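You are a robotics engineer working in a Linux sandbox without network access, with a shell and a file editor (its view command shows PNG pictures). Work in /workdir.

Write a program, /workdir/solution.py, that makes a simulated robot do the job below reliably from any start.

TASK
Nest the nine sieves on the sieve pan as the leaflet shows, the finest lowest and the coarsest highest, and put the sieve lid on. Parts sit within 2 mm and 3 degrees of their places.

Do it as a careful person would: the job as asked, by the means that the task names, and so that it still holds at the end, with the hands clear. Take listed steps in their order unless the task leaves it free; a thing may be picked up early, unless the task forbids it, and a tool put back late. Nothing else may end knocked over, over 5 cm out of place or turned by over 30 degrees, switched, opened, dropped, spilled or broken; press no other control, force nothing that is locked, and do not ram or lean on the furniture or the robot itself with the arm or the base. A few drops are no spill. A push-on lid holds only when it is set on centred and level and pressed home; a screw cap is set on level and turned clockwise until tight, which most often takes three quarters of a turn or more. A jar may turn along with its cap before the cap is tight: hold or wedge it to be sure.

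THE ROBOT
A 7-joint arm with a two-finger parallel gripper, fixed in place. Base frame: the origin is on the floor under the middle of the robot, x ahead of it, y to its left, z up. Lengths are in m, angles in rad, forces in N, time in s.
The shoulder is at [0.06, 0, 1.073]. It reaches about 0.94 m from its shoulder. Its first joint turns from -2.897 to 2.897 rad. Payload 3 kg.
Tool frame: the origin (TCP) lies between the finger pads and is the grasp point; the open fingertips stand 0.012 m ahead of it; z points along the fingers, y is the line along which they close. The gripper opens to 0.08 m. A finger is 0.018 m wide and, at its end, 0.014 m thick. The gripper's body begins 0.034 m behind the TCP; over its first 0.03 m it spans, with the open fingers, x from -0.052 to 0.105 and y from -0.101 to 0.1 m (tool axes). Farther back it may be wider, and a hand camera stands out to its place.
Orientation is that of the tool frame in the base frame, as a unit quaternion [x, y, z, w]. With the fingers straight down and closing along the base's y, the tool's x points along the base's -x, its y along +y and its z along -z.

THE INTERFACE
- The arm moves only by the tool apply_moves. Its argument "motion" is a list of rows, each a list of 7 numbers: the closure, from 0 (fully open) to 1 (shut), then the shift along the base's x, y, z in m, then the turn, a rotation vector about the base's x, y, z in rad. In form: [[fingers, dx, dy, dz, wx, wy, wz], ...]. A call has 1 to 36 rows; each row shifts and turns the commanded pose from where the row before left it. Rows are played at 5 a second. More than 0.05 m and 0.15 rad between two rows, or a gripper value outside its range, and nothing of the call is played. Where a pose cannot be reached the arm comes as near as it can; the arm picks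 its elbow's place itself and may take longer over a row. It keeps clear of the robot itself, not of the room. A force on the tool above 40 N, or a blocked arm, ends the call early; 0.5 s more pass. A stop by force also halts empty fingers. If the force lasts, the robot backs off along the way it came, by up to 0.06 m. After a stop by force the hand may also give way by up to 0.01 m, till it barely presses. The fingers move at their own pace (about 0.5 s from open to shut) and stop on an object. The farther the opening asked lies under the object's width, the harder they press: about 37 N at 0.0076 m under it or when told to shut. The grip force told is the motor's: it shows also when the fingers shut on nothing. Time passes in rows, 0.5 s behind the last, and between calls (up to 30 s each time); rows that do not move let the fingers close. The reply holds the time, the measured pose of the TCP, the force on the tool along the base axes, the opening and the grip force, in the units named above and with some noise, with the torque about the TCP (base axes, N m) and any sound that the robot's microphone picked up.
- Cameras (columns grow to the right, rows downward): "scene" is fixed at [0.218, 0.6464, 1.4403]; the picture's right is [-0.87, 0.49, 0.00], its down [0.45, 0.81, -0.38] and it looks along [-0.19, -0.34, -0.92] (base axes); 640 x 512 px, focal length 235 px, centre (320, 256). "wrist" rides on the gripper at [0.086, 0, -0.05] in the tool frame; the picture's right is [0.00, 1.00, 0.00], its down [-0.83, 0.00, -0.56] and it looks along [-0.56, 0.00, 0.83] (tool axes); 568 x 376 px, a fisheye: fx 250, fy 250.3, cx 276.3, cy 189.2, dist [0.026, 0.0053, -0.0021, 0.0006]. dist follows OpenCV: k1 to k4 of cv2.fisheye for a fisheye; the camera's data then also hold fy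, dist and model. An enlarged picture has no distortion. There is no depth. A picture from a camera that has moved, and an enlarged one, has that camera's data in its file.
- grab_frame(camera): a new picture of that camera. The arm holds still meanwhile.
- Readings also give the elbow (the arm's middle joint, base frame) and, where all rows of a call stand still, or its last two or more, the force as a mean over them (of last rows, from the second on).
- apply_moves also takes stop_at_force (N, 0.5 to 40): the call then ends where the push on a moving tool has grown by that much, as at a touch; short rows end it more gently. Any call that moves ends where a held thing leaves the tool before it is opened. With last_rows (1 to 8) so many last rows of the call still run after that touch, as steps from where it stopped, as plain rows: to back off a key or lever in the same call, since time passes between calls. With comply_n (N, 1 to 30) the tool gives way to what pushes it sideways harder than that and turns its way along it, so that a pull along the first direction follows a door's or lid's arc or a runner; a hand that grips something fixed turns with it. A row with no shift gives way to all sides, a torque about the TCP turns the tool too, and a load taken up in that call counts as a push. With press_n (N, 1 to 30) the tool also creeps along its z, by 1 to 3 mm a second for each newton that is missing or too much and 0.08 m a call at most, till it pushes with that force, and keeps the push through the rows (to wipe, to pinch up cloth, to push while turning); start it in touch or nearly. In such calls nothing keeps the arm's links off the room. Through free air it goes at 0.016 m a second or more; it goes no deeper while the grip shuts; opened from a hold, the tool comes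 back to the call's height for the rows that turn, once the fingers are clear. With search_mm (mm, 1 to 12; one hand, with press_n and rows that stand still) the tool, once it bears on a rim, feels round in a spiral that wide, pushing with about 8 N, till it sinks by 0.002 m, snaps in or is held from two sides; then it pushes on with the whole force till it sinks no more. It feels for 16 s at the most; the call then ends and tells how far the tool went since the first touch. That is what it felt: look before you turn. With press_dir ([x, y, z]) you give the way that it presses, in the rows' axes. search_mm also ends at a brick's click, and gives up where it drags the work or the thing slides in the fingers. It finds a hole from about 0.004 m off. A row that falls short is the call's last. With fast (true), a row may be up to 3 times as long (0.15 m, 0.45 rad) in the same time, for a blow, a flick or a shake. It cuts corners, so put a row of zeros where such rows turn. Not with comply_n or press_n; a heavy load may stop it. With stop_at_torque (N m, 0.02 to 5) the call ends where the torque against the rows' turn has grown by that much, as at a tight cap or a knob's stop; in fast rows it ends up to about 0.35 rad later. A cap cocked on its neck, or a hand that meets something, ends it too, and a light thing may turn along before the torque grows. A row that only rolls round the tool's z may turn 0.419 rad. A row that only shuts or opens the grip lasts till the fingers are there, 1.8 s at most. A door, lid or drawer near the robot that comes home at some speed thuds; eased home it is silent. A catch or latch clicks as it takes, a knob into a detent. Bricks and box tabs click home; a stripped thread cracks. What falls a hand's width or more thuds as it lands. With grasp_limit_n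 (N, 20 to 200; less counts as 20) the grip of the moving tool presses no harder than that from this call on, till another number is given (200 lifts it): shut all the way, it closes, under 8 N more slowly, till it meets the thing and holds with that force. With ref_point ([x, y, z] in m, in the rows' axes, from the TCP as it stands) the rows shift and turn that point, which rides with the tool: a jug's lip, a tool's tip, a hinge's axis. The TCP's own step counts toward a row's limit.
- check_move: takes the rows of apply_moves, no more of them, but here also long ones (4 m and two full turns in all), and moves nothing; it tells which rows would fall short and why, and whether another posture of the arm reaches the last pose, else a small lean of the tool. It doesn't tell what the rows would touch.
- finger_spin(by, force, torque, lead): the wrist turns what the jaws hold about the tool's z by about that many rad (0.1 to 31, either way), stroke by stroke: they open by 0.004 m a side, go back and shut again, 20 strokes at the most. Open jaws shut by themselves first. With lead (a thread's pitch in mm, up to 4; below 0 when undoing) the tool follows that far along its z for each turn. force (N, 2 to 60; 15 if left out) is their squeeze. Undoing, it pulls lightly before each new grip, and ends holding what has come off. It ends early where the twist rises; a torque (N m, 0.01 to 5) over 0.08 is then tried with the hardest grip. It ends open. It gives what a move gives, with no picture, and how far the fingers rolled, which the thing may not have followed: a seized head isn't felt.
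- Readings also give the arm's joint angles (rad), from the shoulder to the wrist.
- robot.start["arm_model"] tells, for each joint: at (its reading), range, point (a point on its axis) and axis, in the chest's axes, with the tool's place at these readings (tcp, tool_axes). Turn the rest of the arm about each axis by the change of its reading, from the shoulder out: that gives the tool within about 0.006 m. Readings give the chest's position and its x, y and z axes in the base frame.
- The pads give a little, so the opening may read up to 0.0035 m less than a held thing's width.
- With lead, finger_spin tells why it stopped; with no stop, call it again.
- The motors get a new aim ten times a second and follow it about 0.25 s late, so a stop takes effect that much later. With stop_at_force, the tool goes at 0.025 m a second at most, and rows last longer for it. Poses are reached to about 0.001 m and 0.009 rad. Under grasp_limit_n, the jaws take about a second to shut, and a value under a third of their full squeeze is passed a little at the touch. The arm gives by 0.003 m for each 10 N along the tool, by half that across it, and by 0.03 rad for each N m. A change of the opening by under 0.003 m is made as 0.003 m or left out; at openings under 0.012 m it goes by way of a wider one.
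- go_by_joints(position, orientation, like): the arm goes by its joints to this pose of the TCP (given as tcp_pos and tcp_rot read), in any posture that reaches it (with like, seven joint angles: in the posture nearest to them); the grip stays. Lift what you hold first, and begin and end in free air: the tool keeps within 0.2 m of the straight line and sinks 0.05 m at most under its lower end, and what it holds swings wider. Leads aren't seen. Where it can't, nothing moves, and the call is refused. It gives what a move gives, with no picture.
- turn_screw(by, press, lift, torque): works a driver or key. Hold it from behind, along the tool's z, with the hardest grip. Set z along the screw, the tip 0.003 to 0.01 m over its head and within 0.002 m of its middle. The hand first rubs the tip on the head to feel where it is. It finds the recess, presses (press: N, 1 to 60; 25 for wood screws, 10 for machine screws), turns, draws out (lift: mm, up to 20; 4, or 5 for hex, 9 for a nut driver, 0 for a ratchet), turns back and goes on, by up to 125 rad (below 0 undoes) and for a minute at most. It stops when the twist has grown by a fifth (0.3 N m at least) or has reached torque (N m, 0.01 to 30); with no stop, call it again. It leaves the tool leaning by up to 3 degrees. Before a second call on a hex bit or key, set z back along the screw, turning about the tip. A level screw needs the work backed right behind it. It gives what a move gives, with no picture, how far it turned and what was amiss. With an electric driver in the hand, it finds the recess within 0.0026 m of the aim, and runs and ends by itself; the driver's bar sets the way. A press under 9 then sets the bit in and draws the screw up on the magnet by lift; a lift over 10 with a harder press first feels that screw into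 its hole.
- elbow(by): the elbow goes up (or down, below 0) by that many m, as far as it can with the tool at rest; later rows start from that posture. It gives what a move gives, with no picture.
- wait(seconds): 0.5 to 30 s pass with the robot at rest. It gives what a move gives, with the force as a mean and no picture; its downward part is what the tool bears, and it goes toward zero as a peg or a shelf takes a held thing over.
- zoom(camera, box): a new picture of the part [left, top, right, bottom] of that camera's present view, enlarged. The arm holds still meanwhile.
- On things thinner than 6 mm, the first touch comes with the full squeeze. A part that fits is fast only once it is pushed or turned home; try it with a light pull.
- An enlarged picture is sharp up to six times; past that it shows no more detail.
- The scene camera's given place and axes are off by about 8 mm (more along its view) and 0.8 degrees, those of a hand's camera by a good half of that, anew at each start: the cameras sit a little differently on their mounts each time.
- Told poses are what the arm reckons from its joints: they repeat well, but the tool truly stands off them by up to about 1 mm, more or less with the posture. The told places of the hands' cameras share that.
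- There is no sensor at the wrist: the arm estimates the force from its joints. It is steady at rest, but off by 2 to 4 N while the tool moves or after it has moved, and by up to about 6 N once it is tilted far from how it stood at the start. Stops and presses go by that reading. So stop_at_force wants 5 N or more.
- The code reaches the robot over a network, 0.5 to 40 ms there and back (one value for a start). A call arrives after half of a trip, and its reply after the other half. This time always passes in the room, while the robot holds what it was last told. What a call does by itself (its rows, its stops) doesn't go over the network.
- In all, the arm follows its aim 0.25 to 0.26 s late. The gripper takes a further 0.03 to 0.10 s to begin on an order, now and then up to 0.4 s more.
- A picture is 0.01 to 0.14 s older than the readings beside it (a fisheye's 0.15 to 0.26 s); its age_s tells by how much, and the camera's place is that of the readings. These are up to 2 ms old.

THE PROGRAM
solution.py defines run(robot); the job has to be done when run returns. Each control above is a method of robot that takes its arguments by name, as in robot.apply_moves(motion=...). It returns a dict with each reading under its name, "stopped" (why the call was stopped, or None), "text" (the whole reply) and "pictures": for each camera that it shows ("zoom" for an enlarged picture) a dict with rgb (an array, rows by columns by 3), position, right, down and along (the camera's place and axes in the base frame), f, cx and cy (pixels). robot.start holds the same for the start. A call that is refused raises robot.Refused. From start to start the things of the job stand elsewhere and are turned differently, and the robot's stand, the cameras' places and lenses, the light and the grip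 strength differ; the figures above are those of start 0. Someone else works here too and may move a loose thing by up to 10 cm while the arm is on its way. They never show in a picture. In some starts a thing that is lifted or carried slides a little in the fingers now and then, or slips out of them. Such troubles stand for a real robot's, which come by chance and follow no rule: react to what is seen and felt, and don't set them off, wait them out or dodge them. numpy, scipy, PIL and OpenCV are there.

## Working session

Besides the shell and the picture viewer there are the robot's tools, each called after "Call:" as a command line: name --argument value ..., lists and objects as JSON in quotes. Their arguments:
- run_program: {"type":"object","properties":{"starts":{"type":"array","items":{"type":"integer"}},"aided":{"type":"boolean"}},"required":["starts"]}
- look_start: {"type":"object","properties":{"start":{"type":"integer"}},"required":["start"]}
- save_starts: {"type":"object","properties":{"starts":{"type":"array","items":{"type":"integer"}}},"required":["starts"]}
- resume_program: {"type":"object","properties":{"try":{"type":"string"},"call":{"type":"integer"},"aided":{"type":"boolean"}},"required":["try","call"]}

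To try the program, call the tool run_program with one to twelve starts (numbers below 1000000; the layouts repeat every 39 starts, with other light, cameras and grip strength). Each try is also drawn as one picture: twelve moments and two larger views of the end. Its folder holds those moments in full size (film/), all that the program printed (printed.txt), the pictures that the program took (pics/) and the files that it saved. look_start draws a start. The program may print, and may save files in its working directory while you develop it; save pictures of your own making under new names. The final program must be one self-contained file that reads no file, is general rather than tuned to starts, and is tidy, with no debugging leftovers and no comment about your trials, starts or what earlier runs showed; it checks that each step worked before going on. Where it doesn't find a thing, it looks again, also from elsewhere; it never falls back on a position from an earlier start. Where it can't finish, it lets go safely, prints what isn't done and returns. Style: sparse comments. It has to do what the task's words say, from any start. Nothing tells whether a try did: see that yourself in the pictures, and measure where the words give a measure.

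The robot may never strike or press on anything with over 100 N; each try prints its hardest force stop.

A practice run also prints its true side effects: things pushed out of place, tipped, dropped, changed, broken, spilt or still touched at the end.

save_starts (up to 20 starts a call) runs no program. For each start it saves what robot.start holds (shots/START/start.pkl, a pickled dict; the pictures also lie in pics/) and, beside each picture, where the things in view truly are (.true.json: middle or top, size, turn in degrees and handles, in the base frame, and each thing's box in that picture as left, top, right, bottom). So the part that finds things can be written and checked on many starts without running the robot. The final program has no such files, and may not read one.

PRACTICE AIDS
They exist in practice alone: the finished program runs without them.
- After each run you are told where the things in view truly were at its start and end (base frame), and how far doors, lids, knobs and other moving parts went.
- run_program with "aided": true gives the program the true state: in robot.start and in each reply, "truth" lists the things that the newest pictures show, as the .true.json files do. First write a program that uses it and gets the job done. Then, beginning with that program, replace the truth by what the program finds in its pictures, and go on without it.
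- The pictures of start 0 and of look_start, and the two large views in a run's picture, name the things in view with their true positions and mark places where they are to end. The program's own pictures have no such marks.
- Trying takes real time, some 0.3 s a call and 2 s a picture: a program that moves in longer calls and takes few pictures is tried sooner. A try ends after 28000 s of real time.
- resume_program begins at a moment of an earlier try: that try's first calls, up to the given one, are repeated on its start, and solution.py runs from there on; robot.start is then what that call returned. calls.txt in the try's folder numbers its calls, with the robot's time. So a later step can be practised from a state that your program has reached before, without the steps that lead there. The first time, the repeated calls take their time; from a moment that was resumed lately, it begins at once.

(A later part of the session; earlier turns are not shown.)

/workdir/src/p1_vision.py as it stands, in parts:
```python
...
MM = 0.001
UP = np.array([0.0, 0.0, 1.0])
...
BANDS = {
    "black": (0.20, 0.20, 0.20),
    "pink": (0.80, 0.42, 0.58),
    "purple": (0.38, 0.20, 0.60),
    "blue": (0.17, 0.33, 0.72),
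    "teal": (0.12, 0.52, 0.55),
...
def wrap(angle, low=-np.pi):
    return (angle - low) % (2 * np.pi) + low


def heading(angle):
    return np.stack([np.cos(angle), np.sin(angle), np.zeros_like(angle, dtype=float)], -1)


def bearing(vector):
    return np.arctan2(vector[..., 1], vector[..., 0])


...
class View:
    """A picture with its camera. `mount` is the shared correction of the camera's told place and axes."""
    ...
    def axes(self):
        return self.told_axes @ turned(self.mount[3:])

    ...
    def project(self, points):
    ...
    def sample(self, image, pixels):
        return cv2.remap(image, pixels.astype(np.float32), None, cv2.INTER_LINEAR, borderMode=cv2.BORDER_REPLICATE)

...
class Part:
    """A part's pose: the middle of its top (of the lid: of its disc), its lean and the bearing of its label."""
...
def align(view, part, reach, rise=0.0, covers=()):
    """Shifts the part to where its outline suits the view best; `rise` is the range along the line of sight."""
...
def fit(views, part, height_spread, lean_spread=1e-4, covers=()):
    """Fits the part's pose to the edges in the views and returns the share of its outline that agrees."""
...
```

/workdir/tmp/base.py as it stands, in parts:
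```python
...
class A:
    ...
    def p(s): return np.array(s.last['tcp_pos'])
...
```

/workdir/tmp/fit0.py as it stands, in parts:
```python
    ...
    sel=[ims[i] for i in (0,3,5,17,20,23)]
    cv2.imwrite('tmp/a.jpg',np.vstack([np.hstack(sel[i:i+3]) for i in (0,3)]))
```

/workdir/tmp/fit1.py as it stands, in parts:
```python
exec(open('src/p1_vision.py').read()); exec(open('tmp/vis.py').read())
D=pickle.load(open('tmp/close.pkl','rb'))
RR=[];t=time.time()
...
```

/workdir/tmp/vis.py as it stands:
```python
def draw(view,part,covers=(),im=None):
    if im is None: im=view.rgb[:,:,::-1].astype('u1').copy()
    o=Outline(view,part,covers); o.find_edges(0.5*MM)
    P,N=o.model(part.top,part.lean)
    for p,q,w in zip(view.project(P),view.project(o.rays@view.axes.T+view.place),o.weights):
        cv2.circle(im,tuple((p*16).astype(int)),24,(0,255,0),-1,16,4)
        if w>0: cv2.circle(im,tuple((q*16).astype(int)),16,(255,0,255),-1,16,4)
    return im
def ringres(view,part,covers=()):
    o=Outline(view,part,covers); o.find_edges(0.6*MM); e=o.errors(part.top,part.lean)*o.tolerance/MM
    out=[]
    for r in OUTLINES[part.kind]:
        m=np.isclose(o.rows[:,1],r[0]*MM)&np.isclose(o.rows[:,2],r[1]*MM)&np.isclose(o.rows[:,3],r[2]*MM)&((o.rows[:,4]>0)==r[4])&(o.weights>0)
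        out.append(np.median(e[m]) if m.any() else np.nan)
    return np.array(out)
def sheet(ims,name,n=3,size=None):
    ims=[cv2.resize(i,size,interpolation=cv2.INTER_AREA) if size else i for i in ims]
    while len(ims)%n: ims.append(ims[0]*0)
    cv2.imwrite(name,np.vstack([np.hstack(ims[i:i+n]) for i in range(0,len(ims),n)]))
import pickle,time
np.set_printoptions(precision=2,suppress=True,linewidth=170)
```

```bash
cd /workdir; cut -c1-150 runs/008_start10/out.txt | sed 's/ F .* q / q /' | awk 'NR<=12{print;next}{print substr($0,1,75)}'; cat > tmp/a.py <<'E'
exec(open('src/p1_vision.py').read()); exec(open('tmp/vis.py').read())
L=pickle.load(open('runs/008_start10/log.pkl','rb'))
for l in L:
    v=View(l['pic']); top0=np.array([0.486,0.446,0.773]); p=Part('yellow',top0)
    if v.fisheye: 
        g=v.rgb.mean(2)
        if l['tag']!='lat0': print(l['tag'],np.round(cv2.phaseCorrelate(g[30:230,130:430].copy(),prev[30:230,130:430].copy())[0],2),end='; ')
        prev=g; continue
    c=align(v,p,0.012,0.010); sup=fit([v],p,0.01)
    print(l['tag'],(p.top-top0)/MM,round(sup,2))
E
python3 tmp/a.py
```

```text
go t 2.4 [474.8 455.6 919.6] [0.34, 0.94, -0.002, -0.003] q [0.838, 0.387, -0.005, 1.951, 0.007, 0.808, 1.522] 
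joints t 3.2 [474.7 455.7 919.8] [0.339, 0.941, -0.001, -0.002] q [0.836, 0.386, -0.005, 1.953, 0.007, 0.806, 1.518] 
down t 4.2 [474.7 456.  840.6] [0.339, 0.941, -0.001, 0.001] q [0.84, 0.531, -0.005, 1.963, -0.002, 0.646, 1.527] 
go t 8.3 [476.6 435.9 919.8] [-0.393, 0.919, -0.002, -0.001] q [0.597, 0.36, 0.222, 2.005, -0.112, 0.791, 0.075] 
joints t 9.4 [475.8 435.2 920. ] [-0.392, 0.92, -0.002, -0.001] q [0.785, 0.349, 0.024, 2.011, -0.014, 0.785, 0.014] 
down t 10.5 [475.9 435.2 839.8] [-0.395, 0.918, 0.002, -0.001] q [0.777, 0.497, 0.031, 2.023, -0.021, 0.62, 0.007] 
go t 14.7 [495.2 434.9 920.1] [0.915, -0.403, 0.001, -0.001] q [0.565, 0.391, 0.234, 1.962, -0.126, 0.798, -1.442] 
joints t 15.8 [495.7 434.8 920.2] [0.915, -0.404, 0.002, -0.001] q [0.726, 0.382, 0.061, 1.962, -0.035, 0.794, -1.499] 
down t 16.9 [496.6 435.  839.6] [0.914, -0.405, -0.002, 0.003] q [0.749, 0.534, 0.037, 1.958, -0.028, 0.656, -1.506] 
go t 21.1 [497.8 455.6 919.8] [0.944, 0.33, 0.001, 0.0] q [0.539, 0.442, 0.288, 1.888, -0.164, 0.833, -2.902] 
joints t 22.2 [497.9 454.7 920.2] [0.945, 0.327, 0.001, 0.0] q [0.709, 0.426, 0.103, 1.894, -0.058, 0.824, -2.967] 
down t 23.3 [497.4 456.1 840.4] [0.945, 0.327, 0.001, 0.0] q [0.73, 0.569, 0.079, 1.899, -0.068, 0.675, -2.958] 
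base t 24.3 [498.3 454.7 920.2] [0.945, 0.328, -0.003, -0.001] q [0.7, 0.42
dx 0.0 t 25.1 [498.4 454.6 919.7] [0.945, 0.328, -0.003, 0.0] q [0.702, 0.4
dx 0.0 t 25.8 [498.4 454.6 919.6] [0.945, 0.328, -0.003, 0.0] q [0.702, 0.4
dx 0.2 t 26.5 [498.4 454.6 919.6] [0.945, 0.328, -0.003, 0.0] q [0.702, 0.4
dx 0.2 t 27.2 [498.4 454.6 919.6] [0.945, 0.328, -0.003, 0.0] q [0.702, 0.4
dx 0.2 t 27.9 [498.4 454.6 919.6] [0.945, 0.328, -0.003, 0.0] q [0.702, 0.4
dx 0.2 t 28.6 [498.4 454.6 919.6] [0.945, 0.328, -0.003, 0.0] q [0.702, 0.4
dx 0.2 t 29.4 [499.  455.2 919.6] [0.945, 0.328, -0.003, 0.0] q [0.7, 0.433
dx 0.0 t 30.1 [498.9 455.2 919.6] [0.945, 0.328, -0.003, 0.0] q [0.7, 0.433
dx -0.2 t 30.8 [498.9 455.2 919.6] [0.945, 0.328, -0.003, 0.0] q [0.7, 0.43
dx -0.2 t 31.5 [498.9 455.2 919.6] [0.945, 0.328, -0.003, 0.0] q [0.7, 0.43
dx -0.2 t 32.2 [498.9 455.2 919.6] [0.945, 0.328, -0.003, 0.0] q [0.7, 0.43
dx -0.2 t 32.9 [498.5 455.6 919.7] [0.945, 0.328, -0.003, 0.0] q [0.702, 0.
dx -0.2 t 33.7 [498.7 455.3 919.4] [0.945, 0.328, -0.003, 0.0] q [0.7, 0.43
dx -0.5 t 34.4 [497.8 455.4 919.7] [0.945, 0.328, -0.003, 0.0] q [0.702, 0.
dx -0.5 t 35.1 [497.9 455.4 919.7] [0.945, 0.328, -0.003, 0.0] q [0.702, 0.
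dx 0.5 t 35.8 [497.9 455.4 919.6] [0.945, 0.328, -0.003, 0.0] q [0.702, 0.4
dx 0.5 t 36.5 [497.9 455.4 919.7] [0.945, 0.328, -0.003, 0.0] q [0.702, 0.4
dx 1.0 t 37.2 [499.1 455.2 919.5] [0.945, 0.328, -0.004, 0.0] q [0.7, 0.433
dx -1.0 t 38.0 [498.1 455.5 919.7] [0.945, 0.328, -0.003, 0.0] q [0.7, 0.43
dx 0.0 t 38.7 [498.1 455.5 919.6] [0.945, 0.328, -0.003, 0.0] q [0.7, 0.431
dz -2.0 t 39.4 [498.4 455.4 917.5] [0.945, 0.328, -0.004, 0.0] q [0.7, 0.43
dz -2.0 t 40.1 [498.  455.2 915.2] [0.945, 0.328, -0.004, 0.0] q [0.7, 0.43
dz -2.0 t 40.8 [498.2 455.3 913.3] [0.945, 0.328, -0.004, 0.0] q [0.7, 0.44
dz -2.0 t 41.5 [498.1 455.4 911.4] [0.945, 0.328, -0.003, 0.0] q [0.7, 0.44
dz -2.0 t 42.3 [498.4 455.2 909.1] [0.945, 0.328, -0.003, 0.0] q [0.7, 0.44
dz 2.0 t 43.0 [498.4 455.1 911.4] [0.945, 0.328, -0.003, 0.0] q [0.698, 0.4
dz 2.0 t 43.7 [498.5 455.2 913.5] [0.945, 0.328, -0.003, 0.0] q [0.698, 0.4
wait t 46.2 [498.5 455.2 913.4] [0.945, 0.328, -0.003, 0.0] q [0.698, 0.442
lat1 [ 0.42 -0.02]; lat2 [ 0. -0.]; lat1 [ 0.   -0.01]; z0 [2.76 3.89 4.17] 0.82
z1 [2.45 3.43 4.04] 0.84
z2 [1.86 2.94 3.49] 0.86
lat1 [ 0.87 -0.09]; lat2 [0.03 0.  ]; lat1 [-0.13 -0.01]; z0 [1.49 2.98 4.13] 0.79
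z1 [1.04 2.81 3.92] 0.81
z2 [0.94 2.71 3.49] 0.81
lat1 [0.07 0.07]; lat2 [ 0.01 -0.04]; lat1 [-0.01  0.04]; z0 [1.93 2.93 3.2 ] 0.83
z1 [1.54 2.67 2.87] 0.82
z2 [1.02 2.45 2.26] 0.84
lat1 [-0. -0.]; lat2 [-0.06 -0.22]; lat1 [ 0.01 -0.01]; z0 [2.19 2.12 3.57] 0.99
z1 [2.12 1.87 3.28] 0.96
z2 [2.13 1.86 2.89] 0.96
```

```bash
cd /workdir; cat > tmp/a.py <<'E'
exec(open('src/p1_vision.py').read()); exec(open('tmp/vis.py').read())
D=pickle.load(open('tmp/close.pkl','rb'))
ims=[];pans=[];cols={}
for s in D:
    off=[]
    for name,pic,top0,_,yaw in D[s]:
        if name not in BANDS: continue
        v=View(pic); p=Part(name,top0)
        c=align(v,p,0.012,0.010); sup=fit([v],p,0.01)
        if sup<0.5: continue
        off.append((p.top-top0)@v.axes)
        a0=bearing(v.place-p.top)
        B=v.sample(v.rgb,v.project(p.top+heading(a0+np.linspace(-.9,.9,30))[None]*0.039-UP*np.linspace(0.008,0.021,8)[:,None,None])).reshape(-1,3)
        W=v.sample(v.rgb,v.project(p.top+heading(np.linspace(0,6.28,40))[None]*0.07-UP*0.033)).reshape(-1,3)
        cols.setdefault(name,[]).append(np.median(B,0)/np.percentile(W,70,axis=0))
    off=np.median(off,0)
    for name,pic,top0,_,yaw in D[s]:
        if name=='lid': continue
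        v=View(pic); p=Part(name,top0+v.axes@off)
        lab=np.radians(yaw-90)
        if abs(wrap(bearing(v.place-p.top)-lab))>1.0: continue
        c=align(v,p,0.005,0.0); sup=fit([v],p,0.002)
        if sup<0.4 and name!='pan': continue
        A=lab+np.radians(np.arange(-45,45,0.25)); Z=np.arange(0,30,0.2)*MM
        im=v.sample(v.rgb,v.project(p.top+heading(A)[None]*0.0393-UP*Z[:,None,None]))[:,:,::-1].astype('u1').copy()
        for x in range(20,360,40):
            for y in range(0,150,25): cv2.circle(im,(x,y),1,(0,255,0),-1)
        cv2.putText(im,'%d %.0f %.2f'%(s,np.degrees(wrap(bearing(v.place-p.top)-lab)),sup),(2,145),0,0.5,(0,0,255),1)
        (pans if name=='pan' else ims).append(im)
sheet(pans[:8]+ims[:20],'tmp/a.jpg',4)
for n in BANDS:
    if n in cols: print(n,len(cols[n]),np.median(cols[n],0),np.std(cols[n],0))
E
python3 tmp/a.py
```

```text
black 9 [0.29 0.29 0.29] [0.05 0.05 0.05]
pink 21 [0.87 0.56 0.67] [0.14 0.09 0.11]
purple 6 [0.43 0.32 0.56] [0.04 0.03 0.04]
blue 1 [0.32 0.4  0.64] [0. 0. 0.]
teal 6 [0.31 0.58 0.59] [0.03 0.06 0.06]
green 3 [0.32 0.52 0.34] [0.04 0.04 0.03]
yellow 14 [0.84 0.76 0.28] [0.08 0.08 0.05]
orange 16 [0.86 0.47 0.28] [0.12 0.06 0.04]
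red 19 [0.74 0.31 0.31] [0.09 0.11 0.11]
```

View /workdir/tmp/a.jpg

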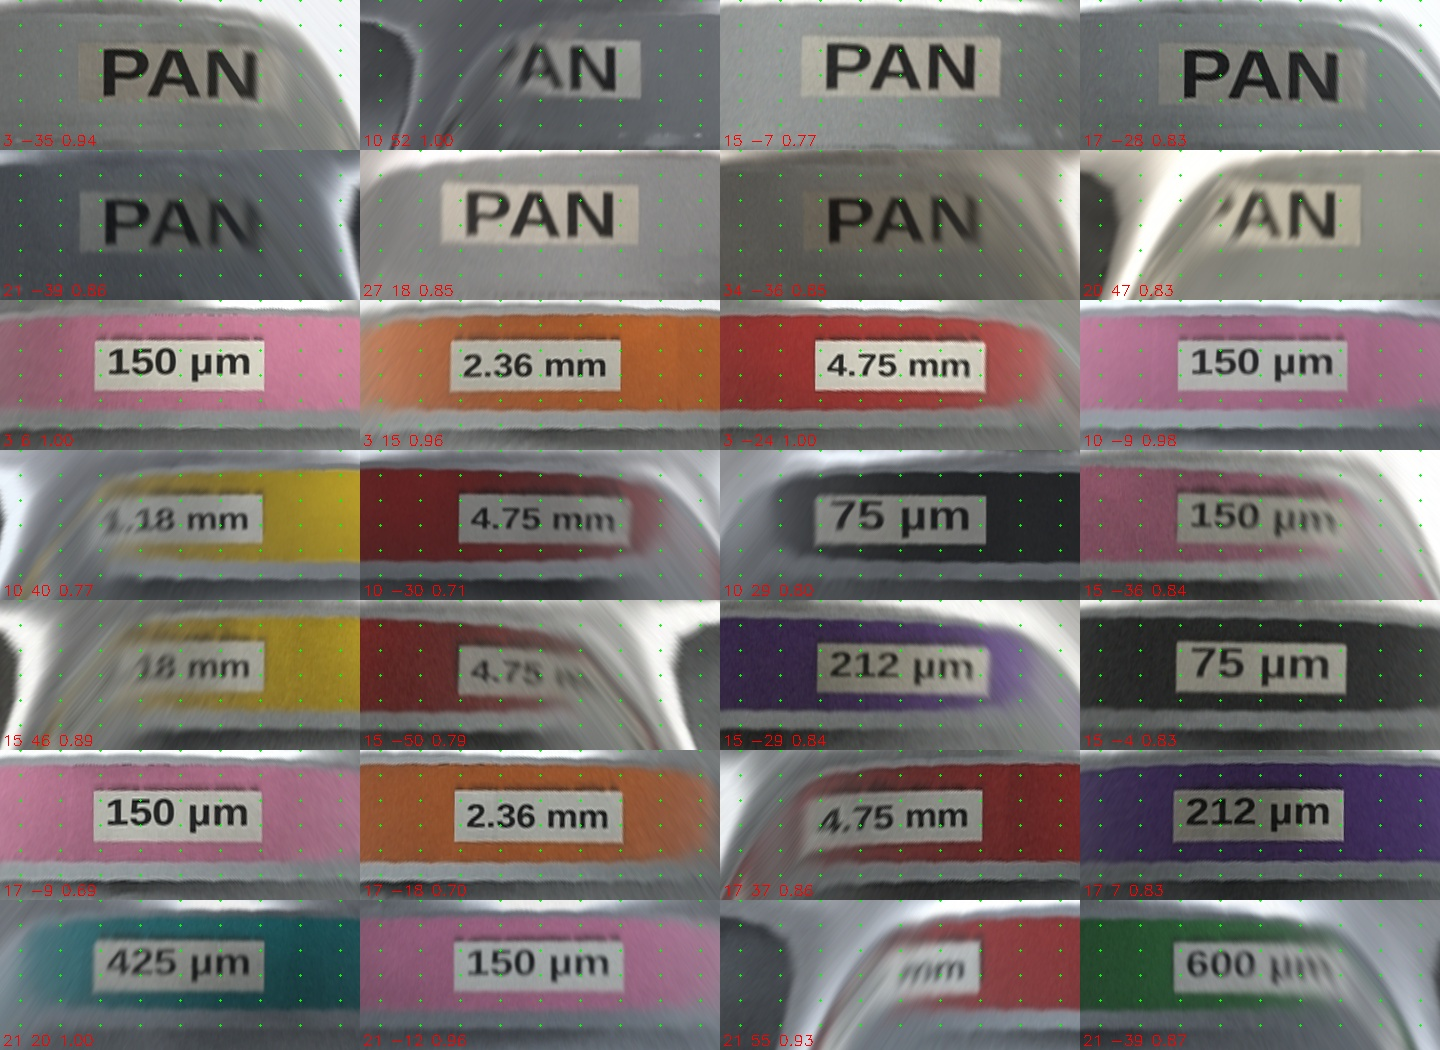

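```bash
cd /workdir; ls -la . src tmp runs; cat src/p1_vision.py
```

```text
.:
total 40
drwxr-xr-x  8 agent agent 4096 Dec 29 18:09 .
drwxr-xr-x 22 root  root  4096 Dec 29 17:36 ..
drwxr-xr-x  2 agent agent 4096 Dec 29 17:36 pics
drwxr-xr-x 15 agent agent 4096 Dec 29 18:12 runs
drwxr-xr-x 41 agent agent 4096 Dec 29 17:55 shots
-rw-r--r--  1 agent agent 4480 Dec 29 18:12 solution.py
drwxr-xr-x  2 agent agent 4096 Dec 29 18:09 src
drwxr-xr-x  3 agent agent 4096 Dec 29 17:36 start0
drwxr-xr-x  2 agent agent 4096 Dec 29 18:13 tmp

runs:
total 60
drwxr-xr-x 15 agent agent 4096 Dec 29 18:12 .
drwxr-xr-x  8 agent agent 4096 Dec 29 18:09 ..
drwxr-xr-x  3 agent agent 4096 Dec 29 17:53 002_start1
drwxr-xr-x  4 agent agent 4096 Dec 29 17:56 004_start3
drwxr-xr-x  4 agent agent 4096 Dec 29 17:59 005_start3
drwxr-xr-x  4 agent agent 4096 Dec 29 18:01 006_start3
drwxr-xr-x  4 agent agent 4096 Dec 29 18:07 007_start10
drwxr-xr-x  4 agent agent 4096 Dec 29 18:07 007_start15
drwxr-xr-x  4 agent agent 4096 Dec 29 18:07 007_start17
drwxr-xr-x  4 agent agent 4096 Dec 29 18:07 007_start20
drwxr-xr-x  4 agent agent 4096 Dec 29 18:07 007_start21
drwxr-xr-x  4 agent agent 4096 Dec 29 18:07 007_start27
drwxr-xr-x  4 agent agent 4096 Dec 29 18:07 007_start3
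drwxr-xr-x  4 agent agent 4096 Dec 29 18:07 007_start34
drwxr-xr-x  4 agent agent 4096 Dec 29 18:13 008_start10

src:
total 20
drwxr-xr-x 2 agent agent  4096 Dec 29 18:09 .
drwxr-xr-x 8 agent agent  4096 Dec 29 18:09 ..
-rw-r--r-- 1 agent agent 11659 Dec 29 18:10 p1_vision.py

tmp:
total 135232
drwxr-xr-x 2 agent agent      4096 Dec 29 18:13 .
drwxr-xr-x 8 agent agent      4096 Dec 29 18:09 ..
-rw-r--r-- 1 agent agent    470169 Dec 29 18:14 a.jpg
-rw-r--r-- 1 agent agent   1929815 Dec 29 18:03 a.png
-rw-r--r-- 1 agent agent      1709 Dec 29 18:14 a.py
-rw-r--r-- 1 agent agent    467035 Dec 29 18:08 b.jpg
-rw-r--r-- 1 agent agent    934027 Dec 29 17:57 b.png
-rw-r--r-- 1 agent agent      3197 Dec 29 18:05 base.py
-rw-r--r-- 1 agent agent 131699677 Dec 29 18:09 close.pkl
-rw-r--r-- 1 agent agent      2209 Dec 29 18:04 det0.py
-rw-r--r-- 1 agent agent      4300 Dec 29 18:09 fit0.py
-rw-r--r-- 1 agent agent       564 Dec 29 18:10 fit1.py
-rw-r--r-- 1 agent agent       925 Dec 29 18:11 fit2.py
-rw-r--r-- 1 agent agent       740 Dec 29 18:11 fit3.py
-rw-r--r-- 1 agent agent    831214 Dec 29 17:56 m0.jpg
-rw-r--r-- 1 agent agent    827895 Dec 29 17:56 m1.jpg
-rw-r--r-- 1 agent agent    868307 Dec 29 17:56 m2.jpg
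-rw-r--r-- 1 agent agent    246525 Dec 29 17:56 m3.jpg
-rw-r--r-- 1 agent agent      1111 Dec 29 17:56 mont.py
-rw-r--r-- 1 agent agent       468 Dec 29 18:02 mt.py
-rw-r--r-- 1 agent agent    110600 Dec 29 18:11 obs.pkl
-rw-r--r-- 1 agent agent      1178 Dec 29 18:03 prof.py
-rw-r--r-- 1 agent agent      1050 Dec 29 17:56 stat.py
-rw-r--r-- 1 agent agent      1185 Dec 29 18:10 vis.py
"""Nests nine test sieves on their pan, finest first and labels in line, and puts the lid on."""
import cv2
import numpy as np
from scipy import ndimage
from scipy.optimize import least_squares, linear_sum_assignment
from scipy.spatial.transform import Rotation

MM = 0.001
UP = np.array([0.0, 0.0, 1.0])

# Band colours in the leaflet's order, finest mesh first, as shares of the bench's brightness.
BANDS = {
    "black": (0.20, 0.20, 0.20),
    "pink": (0.80, 0.42, 0.58),
    "purple": (0.38, 0.20, 0.60),
    "blue": (0.17, 0.33, 0.72),
    "teal": (0.12, 0.52, 0.55),
    "green": (0.20, 0.50, 0.22),
    "yellow": (0.82, 0.68, 0.12),
    "orange": (0.85, 0.40, 0.12),
    "red": (0.68, 0.17, 0.17),
}
ORDER = ["pan", *BANDS, "lid"]

# Outlines of the parts as rings: radius, depth under the top and the outline's distance from the ring
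# (mm), the arc that shows, whether it borders on paint, which way its background lies, and its weight.
OUTLINES = {
    "sieve": [
        (38.8, 1.2, 1.2, "front", True, -1, 1.0),
        (39.0, 23.0, 0.0, "near", True, 1, 1.0),
        *[(39.0, depth, 0.0, "sides", True, 1, 1.5) for depth in (13.0, 15.0, 17.0, 19.0, 21.0)],
        (38.8, 1.2, 1.2, "far", False, 1, 0.6),
    ],
    "pan": [(38.8, 1.2, 1.2, "far", False, 1, 1.0), (38.8, 1.2, -1.2, "front", False, -1, 1.0)],
    "lid": [
        (39.5, 0.0, 0.0, "near", False, -1, 1.0),
        (39.5, 0.6, 0.5, "far", False, 1, 1.0),
        (9.5, -19.0, 1.2, "far", True, 1, 0.7),
        *[(10.7, depth, 0.0, "sides", True, 1, 1.0) for depth in (-12.0, -14.0, -16.0, -18.0)],
    ],
}
HEIGHT = {"sieve": 33 * MM, "pan": 30 * MM, "lid": 8 * MM}


def wrap(angle, low=-np.pi):
    return (angle - low) % (2 * np.pi) + low


def heading(angle):
    return np.stack([np.cos(angle), np.sin(angle), np.zeros_like(angle, dtype=float)], -1)


def bearing(vector):
    return np.arctan2(vector[..., 1], vector[..., 0])


def span(vector):
    return np.hypot(vector[..., 0], vector[..., 1])


def turned(rotation_vector):
    return cv2.Rodrigues(np.asarray(rotation_vector, float))[0]


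def kind_of(name):
    return "sieve" if name in BANDS else name


class View:
    """A picture with its camera. `mount` is the shared correction of the camera's told place and axes."""

    def __init__(self, picture, mount=None):
        self.picture = picture
        self.mount = np.zeros(6) if mount is None else mount
        self.rgb = np.asarray(picture["rgb"], np.float32)
        self.told_place = np.array(picture["position"], float)
        u, _, v = np.linalg.svd(np.column_stack([picture[k] for k in ("right", "down", "along")]))
        self.told_axes = u @ v
        self.fisheye = picture.get("model") == "fisheye"
        self.focus = np.array([picture["f"], picture.get("fy", picture["f"])])
        self.middle = np.array([picture["cx"], picture["cy"]]) - 0.5

    @property
    def place(self):
        return self.told_place + self.told_axes @ self.mount[:3]

    @property
    def axes(self):
        return self.told_axes @ turned(self.mount[3:])

    def bent(self, angle):
        return angle * np.polyval([*self.picture["dist"][::-1], 1.0], angle * angle)

    def project(self, points):
        local = (points - self.place) @ self.axes
        if self.fisheye:
            off = span(local) + 1e-12
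            scale = self.bent(np.arctan2(off, local[..., 2])) / off
        else:
            scale = 1 / np.maximum(local[..., 2], 1e-4)
        return self.middle + self.focus * local[..., :2] * scale[..., None]

    def shows(self, pixels):
        rows, columns = self.rgb.shape[:2]
        inside = (pixels > 1).all(-1) & (pixels < [columns - 2, rows - 2]).all(-1)
        return inside & (span(pixels - self.middle) < 1.08 * self.focus[0]) if self.fisheye else inside

    def sample(self, image, pixels):
        return cv2.remap(image, pixels.astype(np.float32), None, cv2.INTER_LINEAR, borderMode=cv2.BORDER_REPLICATE)

    def pixels_per_metre(self, point):
        ray = point - self.place
        return self.focus[0] / (np.linalg.norm(ray) if self.fisheye else ray @ self.axes[:, 2])


class Part:
    """A part's pose: the middle of its top (of the lid: of its disc), its lean and the bearing of its label."""

    def __init__(self, name, top):
        self.name = name
        self.kind = kind_of(name)
        self.top = np.array(top, float)
        self.lean = np.zeros(2)
        self.label = None


def paint_weights(name):
    """Colour weights under which the part's paint stands out from metal and bench."""
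    if name in ("black", "lid", "pan"):
        return np.full(3, -1 / 3)
    colour = np.array(BANDS[name]) - np.mean(BANDS[name])
    return colour / np.linalg.norm(colour)


class Outline:
    """Points along a part's outline in one view, and the edges found near them."""

    def __init__(self, view, part, covers=(), count=72):
        self.view, self.part = view, part
        towards = view.place - part.top
        angles = (np.arange(count) + 0.5) * 2 * np.pi / count - np.pi
        rows = []
        for radius, depth, offset, arc, painted, background, weight in OUTLINES[part.kind]:
            tangent = np.arccos(min(radius * MM / max(span(towards), MM), 1.0))
            shown = {"near": angles[abs(angles) < tangent], "front": angles[abs(angles) < tangent - 0.3],
                     "far": angles[abs(angles) > tangent], "sides": [-tangent, tangent] if tangent else []}[arc]
            rows += [(bearing(towards) + a, radius * MM, depth * MM, offset * MM, painted, background, weight) for a in shown]
        self.rows = np.array(rows)
        points, _ = self.model(part.top, part.lean)
        clear = view.shows(view.project(points))
        clear &= (self.rows[:, 2] < 3 * MM) | ~hidden(view, points, [(part.top - 1.2 * MM * UP, 40.2 * MM)])
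        self.rows = self.rows[clear & ~hidden(view, points, covers)]

    def model(self, top, lean):
        angle, radius, depth, offset = self.rows[:, :4].T[:, :, None]
        axes = turned([*lean, 0.0])
        points = top + (heading(angle[:, 0]) * radius - UP * depth) @ axes.T
        normals = np.cross(heading(angle[:, 0] + np.pi / 2) @ axes.T, self.view.place - points)
        normals /= np.linalg.norm(normals, axis=1, keepdims=True)
        return points + normals * offset, normals * self.rows[:, 5:6]

    def contrast(self, shifts, gap):
        """How well the outline agrees with the picture, from 0 to 1, for each shift of the part."""
        view, painted = self.view, self.rows[:, 4] > 0
        points, normals = self.model(self.part.top, self.part.lean)
        scale = view.pixels_per_metre(self.part.top)
        gap = max(gap, 1 / scale)
        image = cv2.GaussianBlur(view.rgb, (0, 0), 0.5 * gap * scale)
        inner, outer = (view.sample(image, view.project(points + shifts[:, None] + way * gap * normals)) for way in (-1, 1))
        step = np.where(painted, (inner - outer) @ paint_weights(self.part.name), abs((inner - outer).mean(-1)))
        return step / (abs(step) + 20) @ self.rows[:, 6] / max(self.rows[:, 6].sum(), 1)

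    def find_edges(self, reach):
        view, painted = self.view, self.rows[:, 4:5] > 0
        points, normals = self.model(self.part.top, self.part.lean)
        step = 0.5 / view.pixels_per_metre(self.part.top)
        count = int(max(reach / step, 2.5)) + 6
        offsets = np.arange(count, -count - 1, -1) * step
        along = heading(self.rows[:, 0] + np.pi / 2)
        lines = points[:, None] + normals[:, None] * offsets[:, None]
        colours = np.mean([view.sample(view.rgb, view.project(lines + k * 0.6 * MM * along[:, None])) for k in (-1, 0, 1)], 0)
        slope = ndimage.gaussian_filter1d(colours, 1.5, axis=1, order=1)[:, 4:-4]
        slope = np.where(painted, slope @ paint_weights(self.part.name), abs(slope.mean(-1)))
        before, here, after = slope[:, :-2], slope[:, 1:-1], slope[:, 2:]
        # Highlights run beside the edges of bare metal, so there the first edge after the background counts.
        least = np.maximum(here.max(1, keepdims=True) * np.where(painted, 0.99, 0.25), 1.0)
        peaks = (here >= before) & (here > after) & (here >= least)
        at = np.arange(len(peaks)), peaks.argmax(1)
        fraction = 0.5 * (before[at] - after[at]) / np.minimum(before[at] - 2 * here[at] + after[at], -1e-6)
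        found = points + normals * (offsets[5:-5][at[1]] - np.clip(fraction, -1, 1) * step)[:, None]
        self.rays = (found - view.place) @ view.axes
        self.rays /= np.linalg.norm(self.rays, axis=1, keepdims=True)
        self.weights = self.rows[:, 6] * peaks.any(1) * abs(here[at]) / (abs(here[at]) + 2)
        self.tolerance = 0.08 * MM + 0.4 * step

    def errors(self, top, lean):
        """The edges' distances from the outline at that pose, in units of their usual scatter."""
        points, normals = self.model(top, lean)
        sight = points - self.view.place
        seen = self.rays @ self.view.axes.T * np.linalg.norm(sight, axis=1, keepdims=True)
        return ((seen - sight) * normals).sum(1) / self.tolerance

    def support(self):
        agrees = (self.weights > 0) & (abs(self.errors(self.part.top, self.part.lean)) < 2.5)
        return self.rows[agrees, 6].sum() / max(self.rows[:, 6].sum(), 10)


def hidden(view, points, discs):
    """Which points lie behind any of the level discs (middle, radius)."""
    result = np.zeros(points.shape[:-1], bool)
    for middle, radius in discs:
        share = (middle[2] - points[..., 2]) / (view.place[2] - points[..., 2])
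        result |= (share > 0) & (span(points + share[..., None] * (view.place - points) - middle) < radius)
    return result


def grid(reach, step):
    ticks = np.arange(-reach, reach + step / 2, step) if reach else np.zeros(1)
    return np.stack(np.meshgrid(ticks, ticks, [0.0]), -1).reshape(-1, 3)


def align(view, part, reach, rise=0.0, covers=()):
    """Shifts the part to where its outline suits the view best; `rise` is the range along the line of sight."""
    while True:
        step = max(reach / 6, 0.4 * MM)
        sight = view.place - part.top
        lifts = np.linspace(-rise, rise, 7 if rise else 1)[:, None] * sight / sight[2]
        shifts = (grid(reach, step) + lifts[:, None]).reshape(-1, 3)
        score = Outline(view, part, covers, 48).contrast(shifts, 0.7 * step)
        part.top = part.top + shifts[score.argmax()]
        if step <= 0.4 * MM:
            return score.max()
        reach, rise = 1.6 * step, rise * 0.6


def robust(errors, weights):
    return np.sign(errors) * np.sqrt(np.log1p(errors * errors)) * weights


def fit(views, part, height_spread, lean_spread=1e-4, covers=()):
    """Fits the part's pose to the edges in the views and returns the share of its outline that agrees."""
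    expected = np.r_[part.top[2], part.lean]
    for reach in (1.2 * MM, 0.8 * MM, 0.5 * MM):
        outlines = [Outline(view, part, covers) for view in views]
        if not any(len(o.rows) for o in outlines):
            return 0.0
        outlines = [o for o in outlines if len(o.rows)]
        for o in outlines:
            o.find_edges(reach)

        def errors(change):
            top, lean = part.top + change[:3] * MM, part.lean + change[3:] / 40
            drift = (np.r_[top[2], lean] - expected) / [height_spread, lean_spread, lean_spread]
            return np.concatenate([drift, 0.05 * change, *[robust(o.errors(top, lean), o.weights) for o in outlines]])

        change = least_squares(errors, np.zeros(5), xtol=1e-3, max_nfev=25).x
        part.top, part.lean = part.top + change[:3] * MM, part.lean + change[3:] / 40
    return np.mean([o.support() for o in outlines])
```

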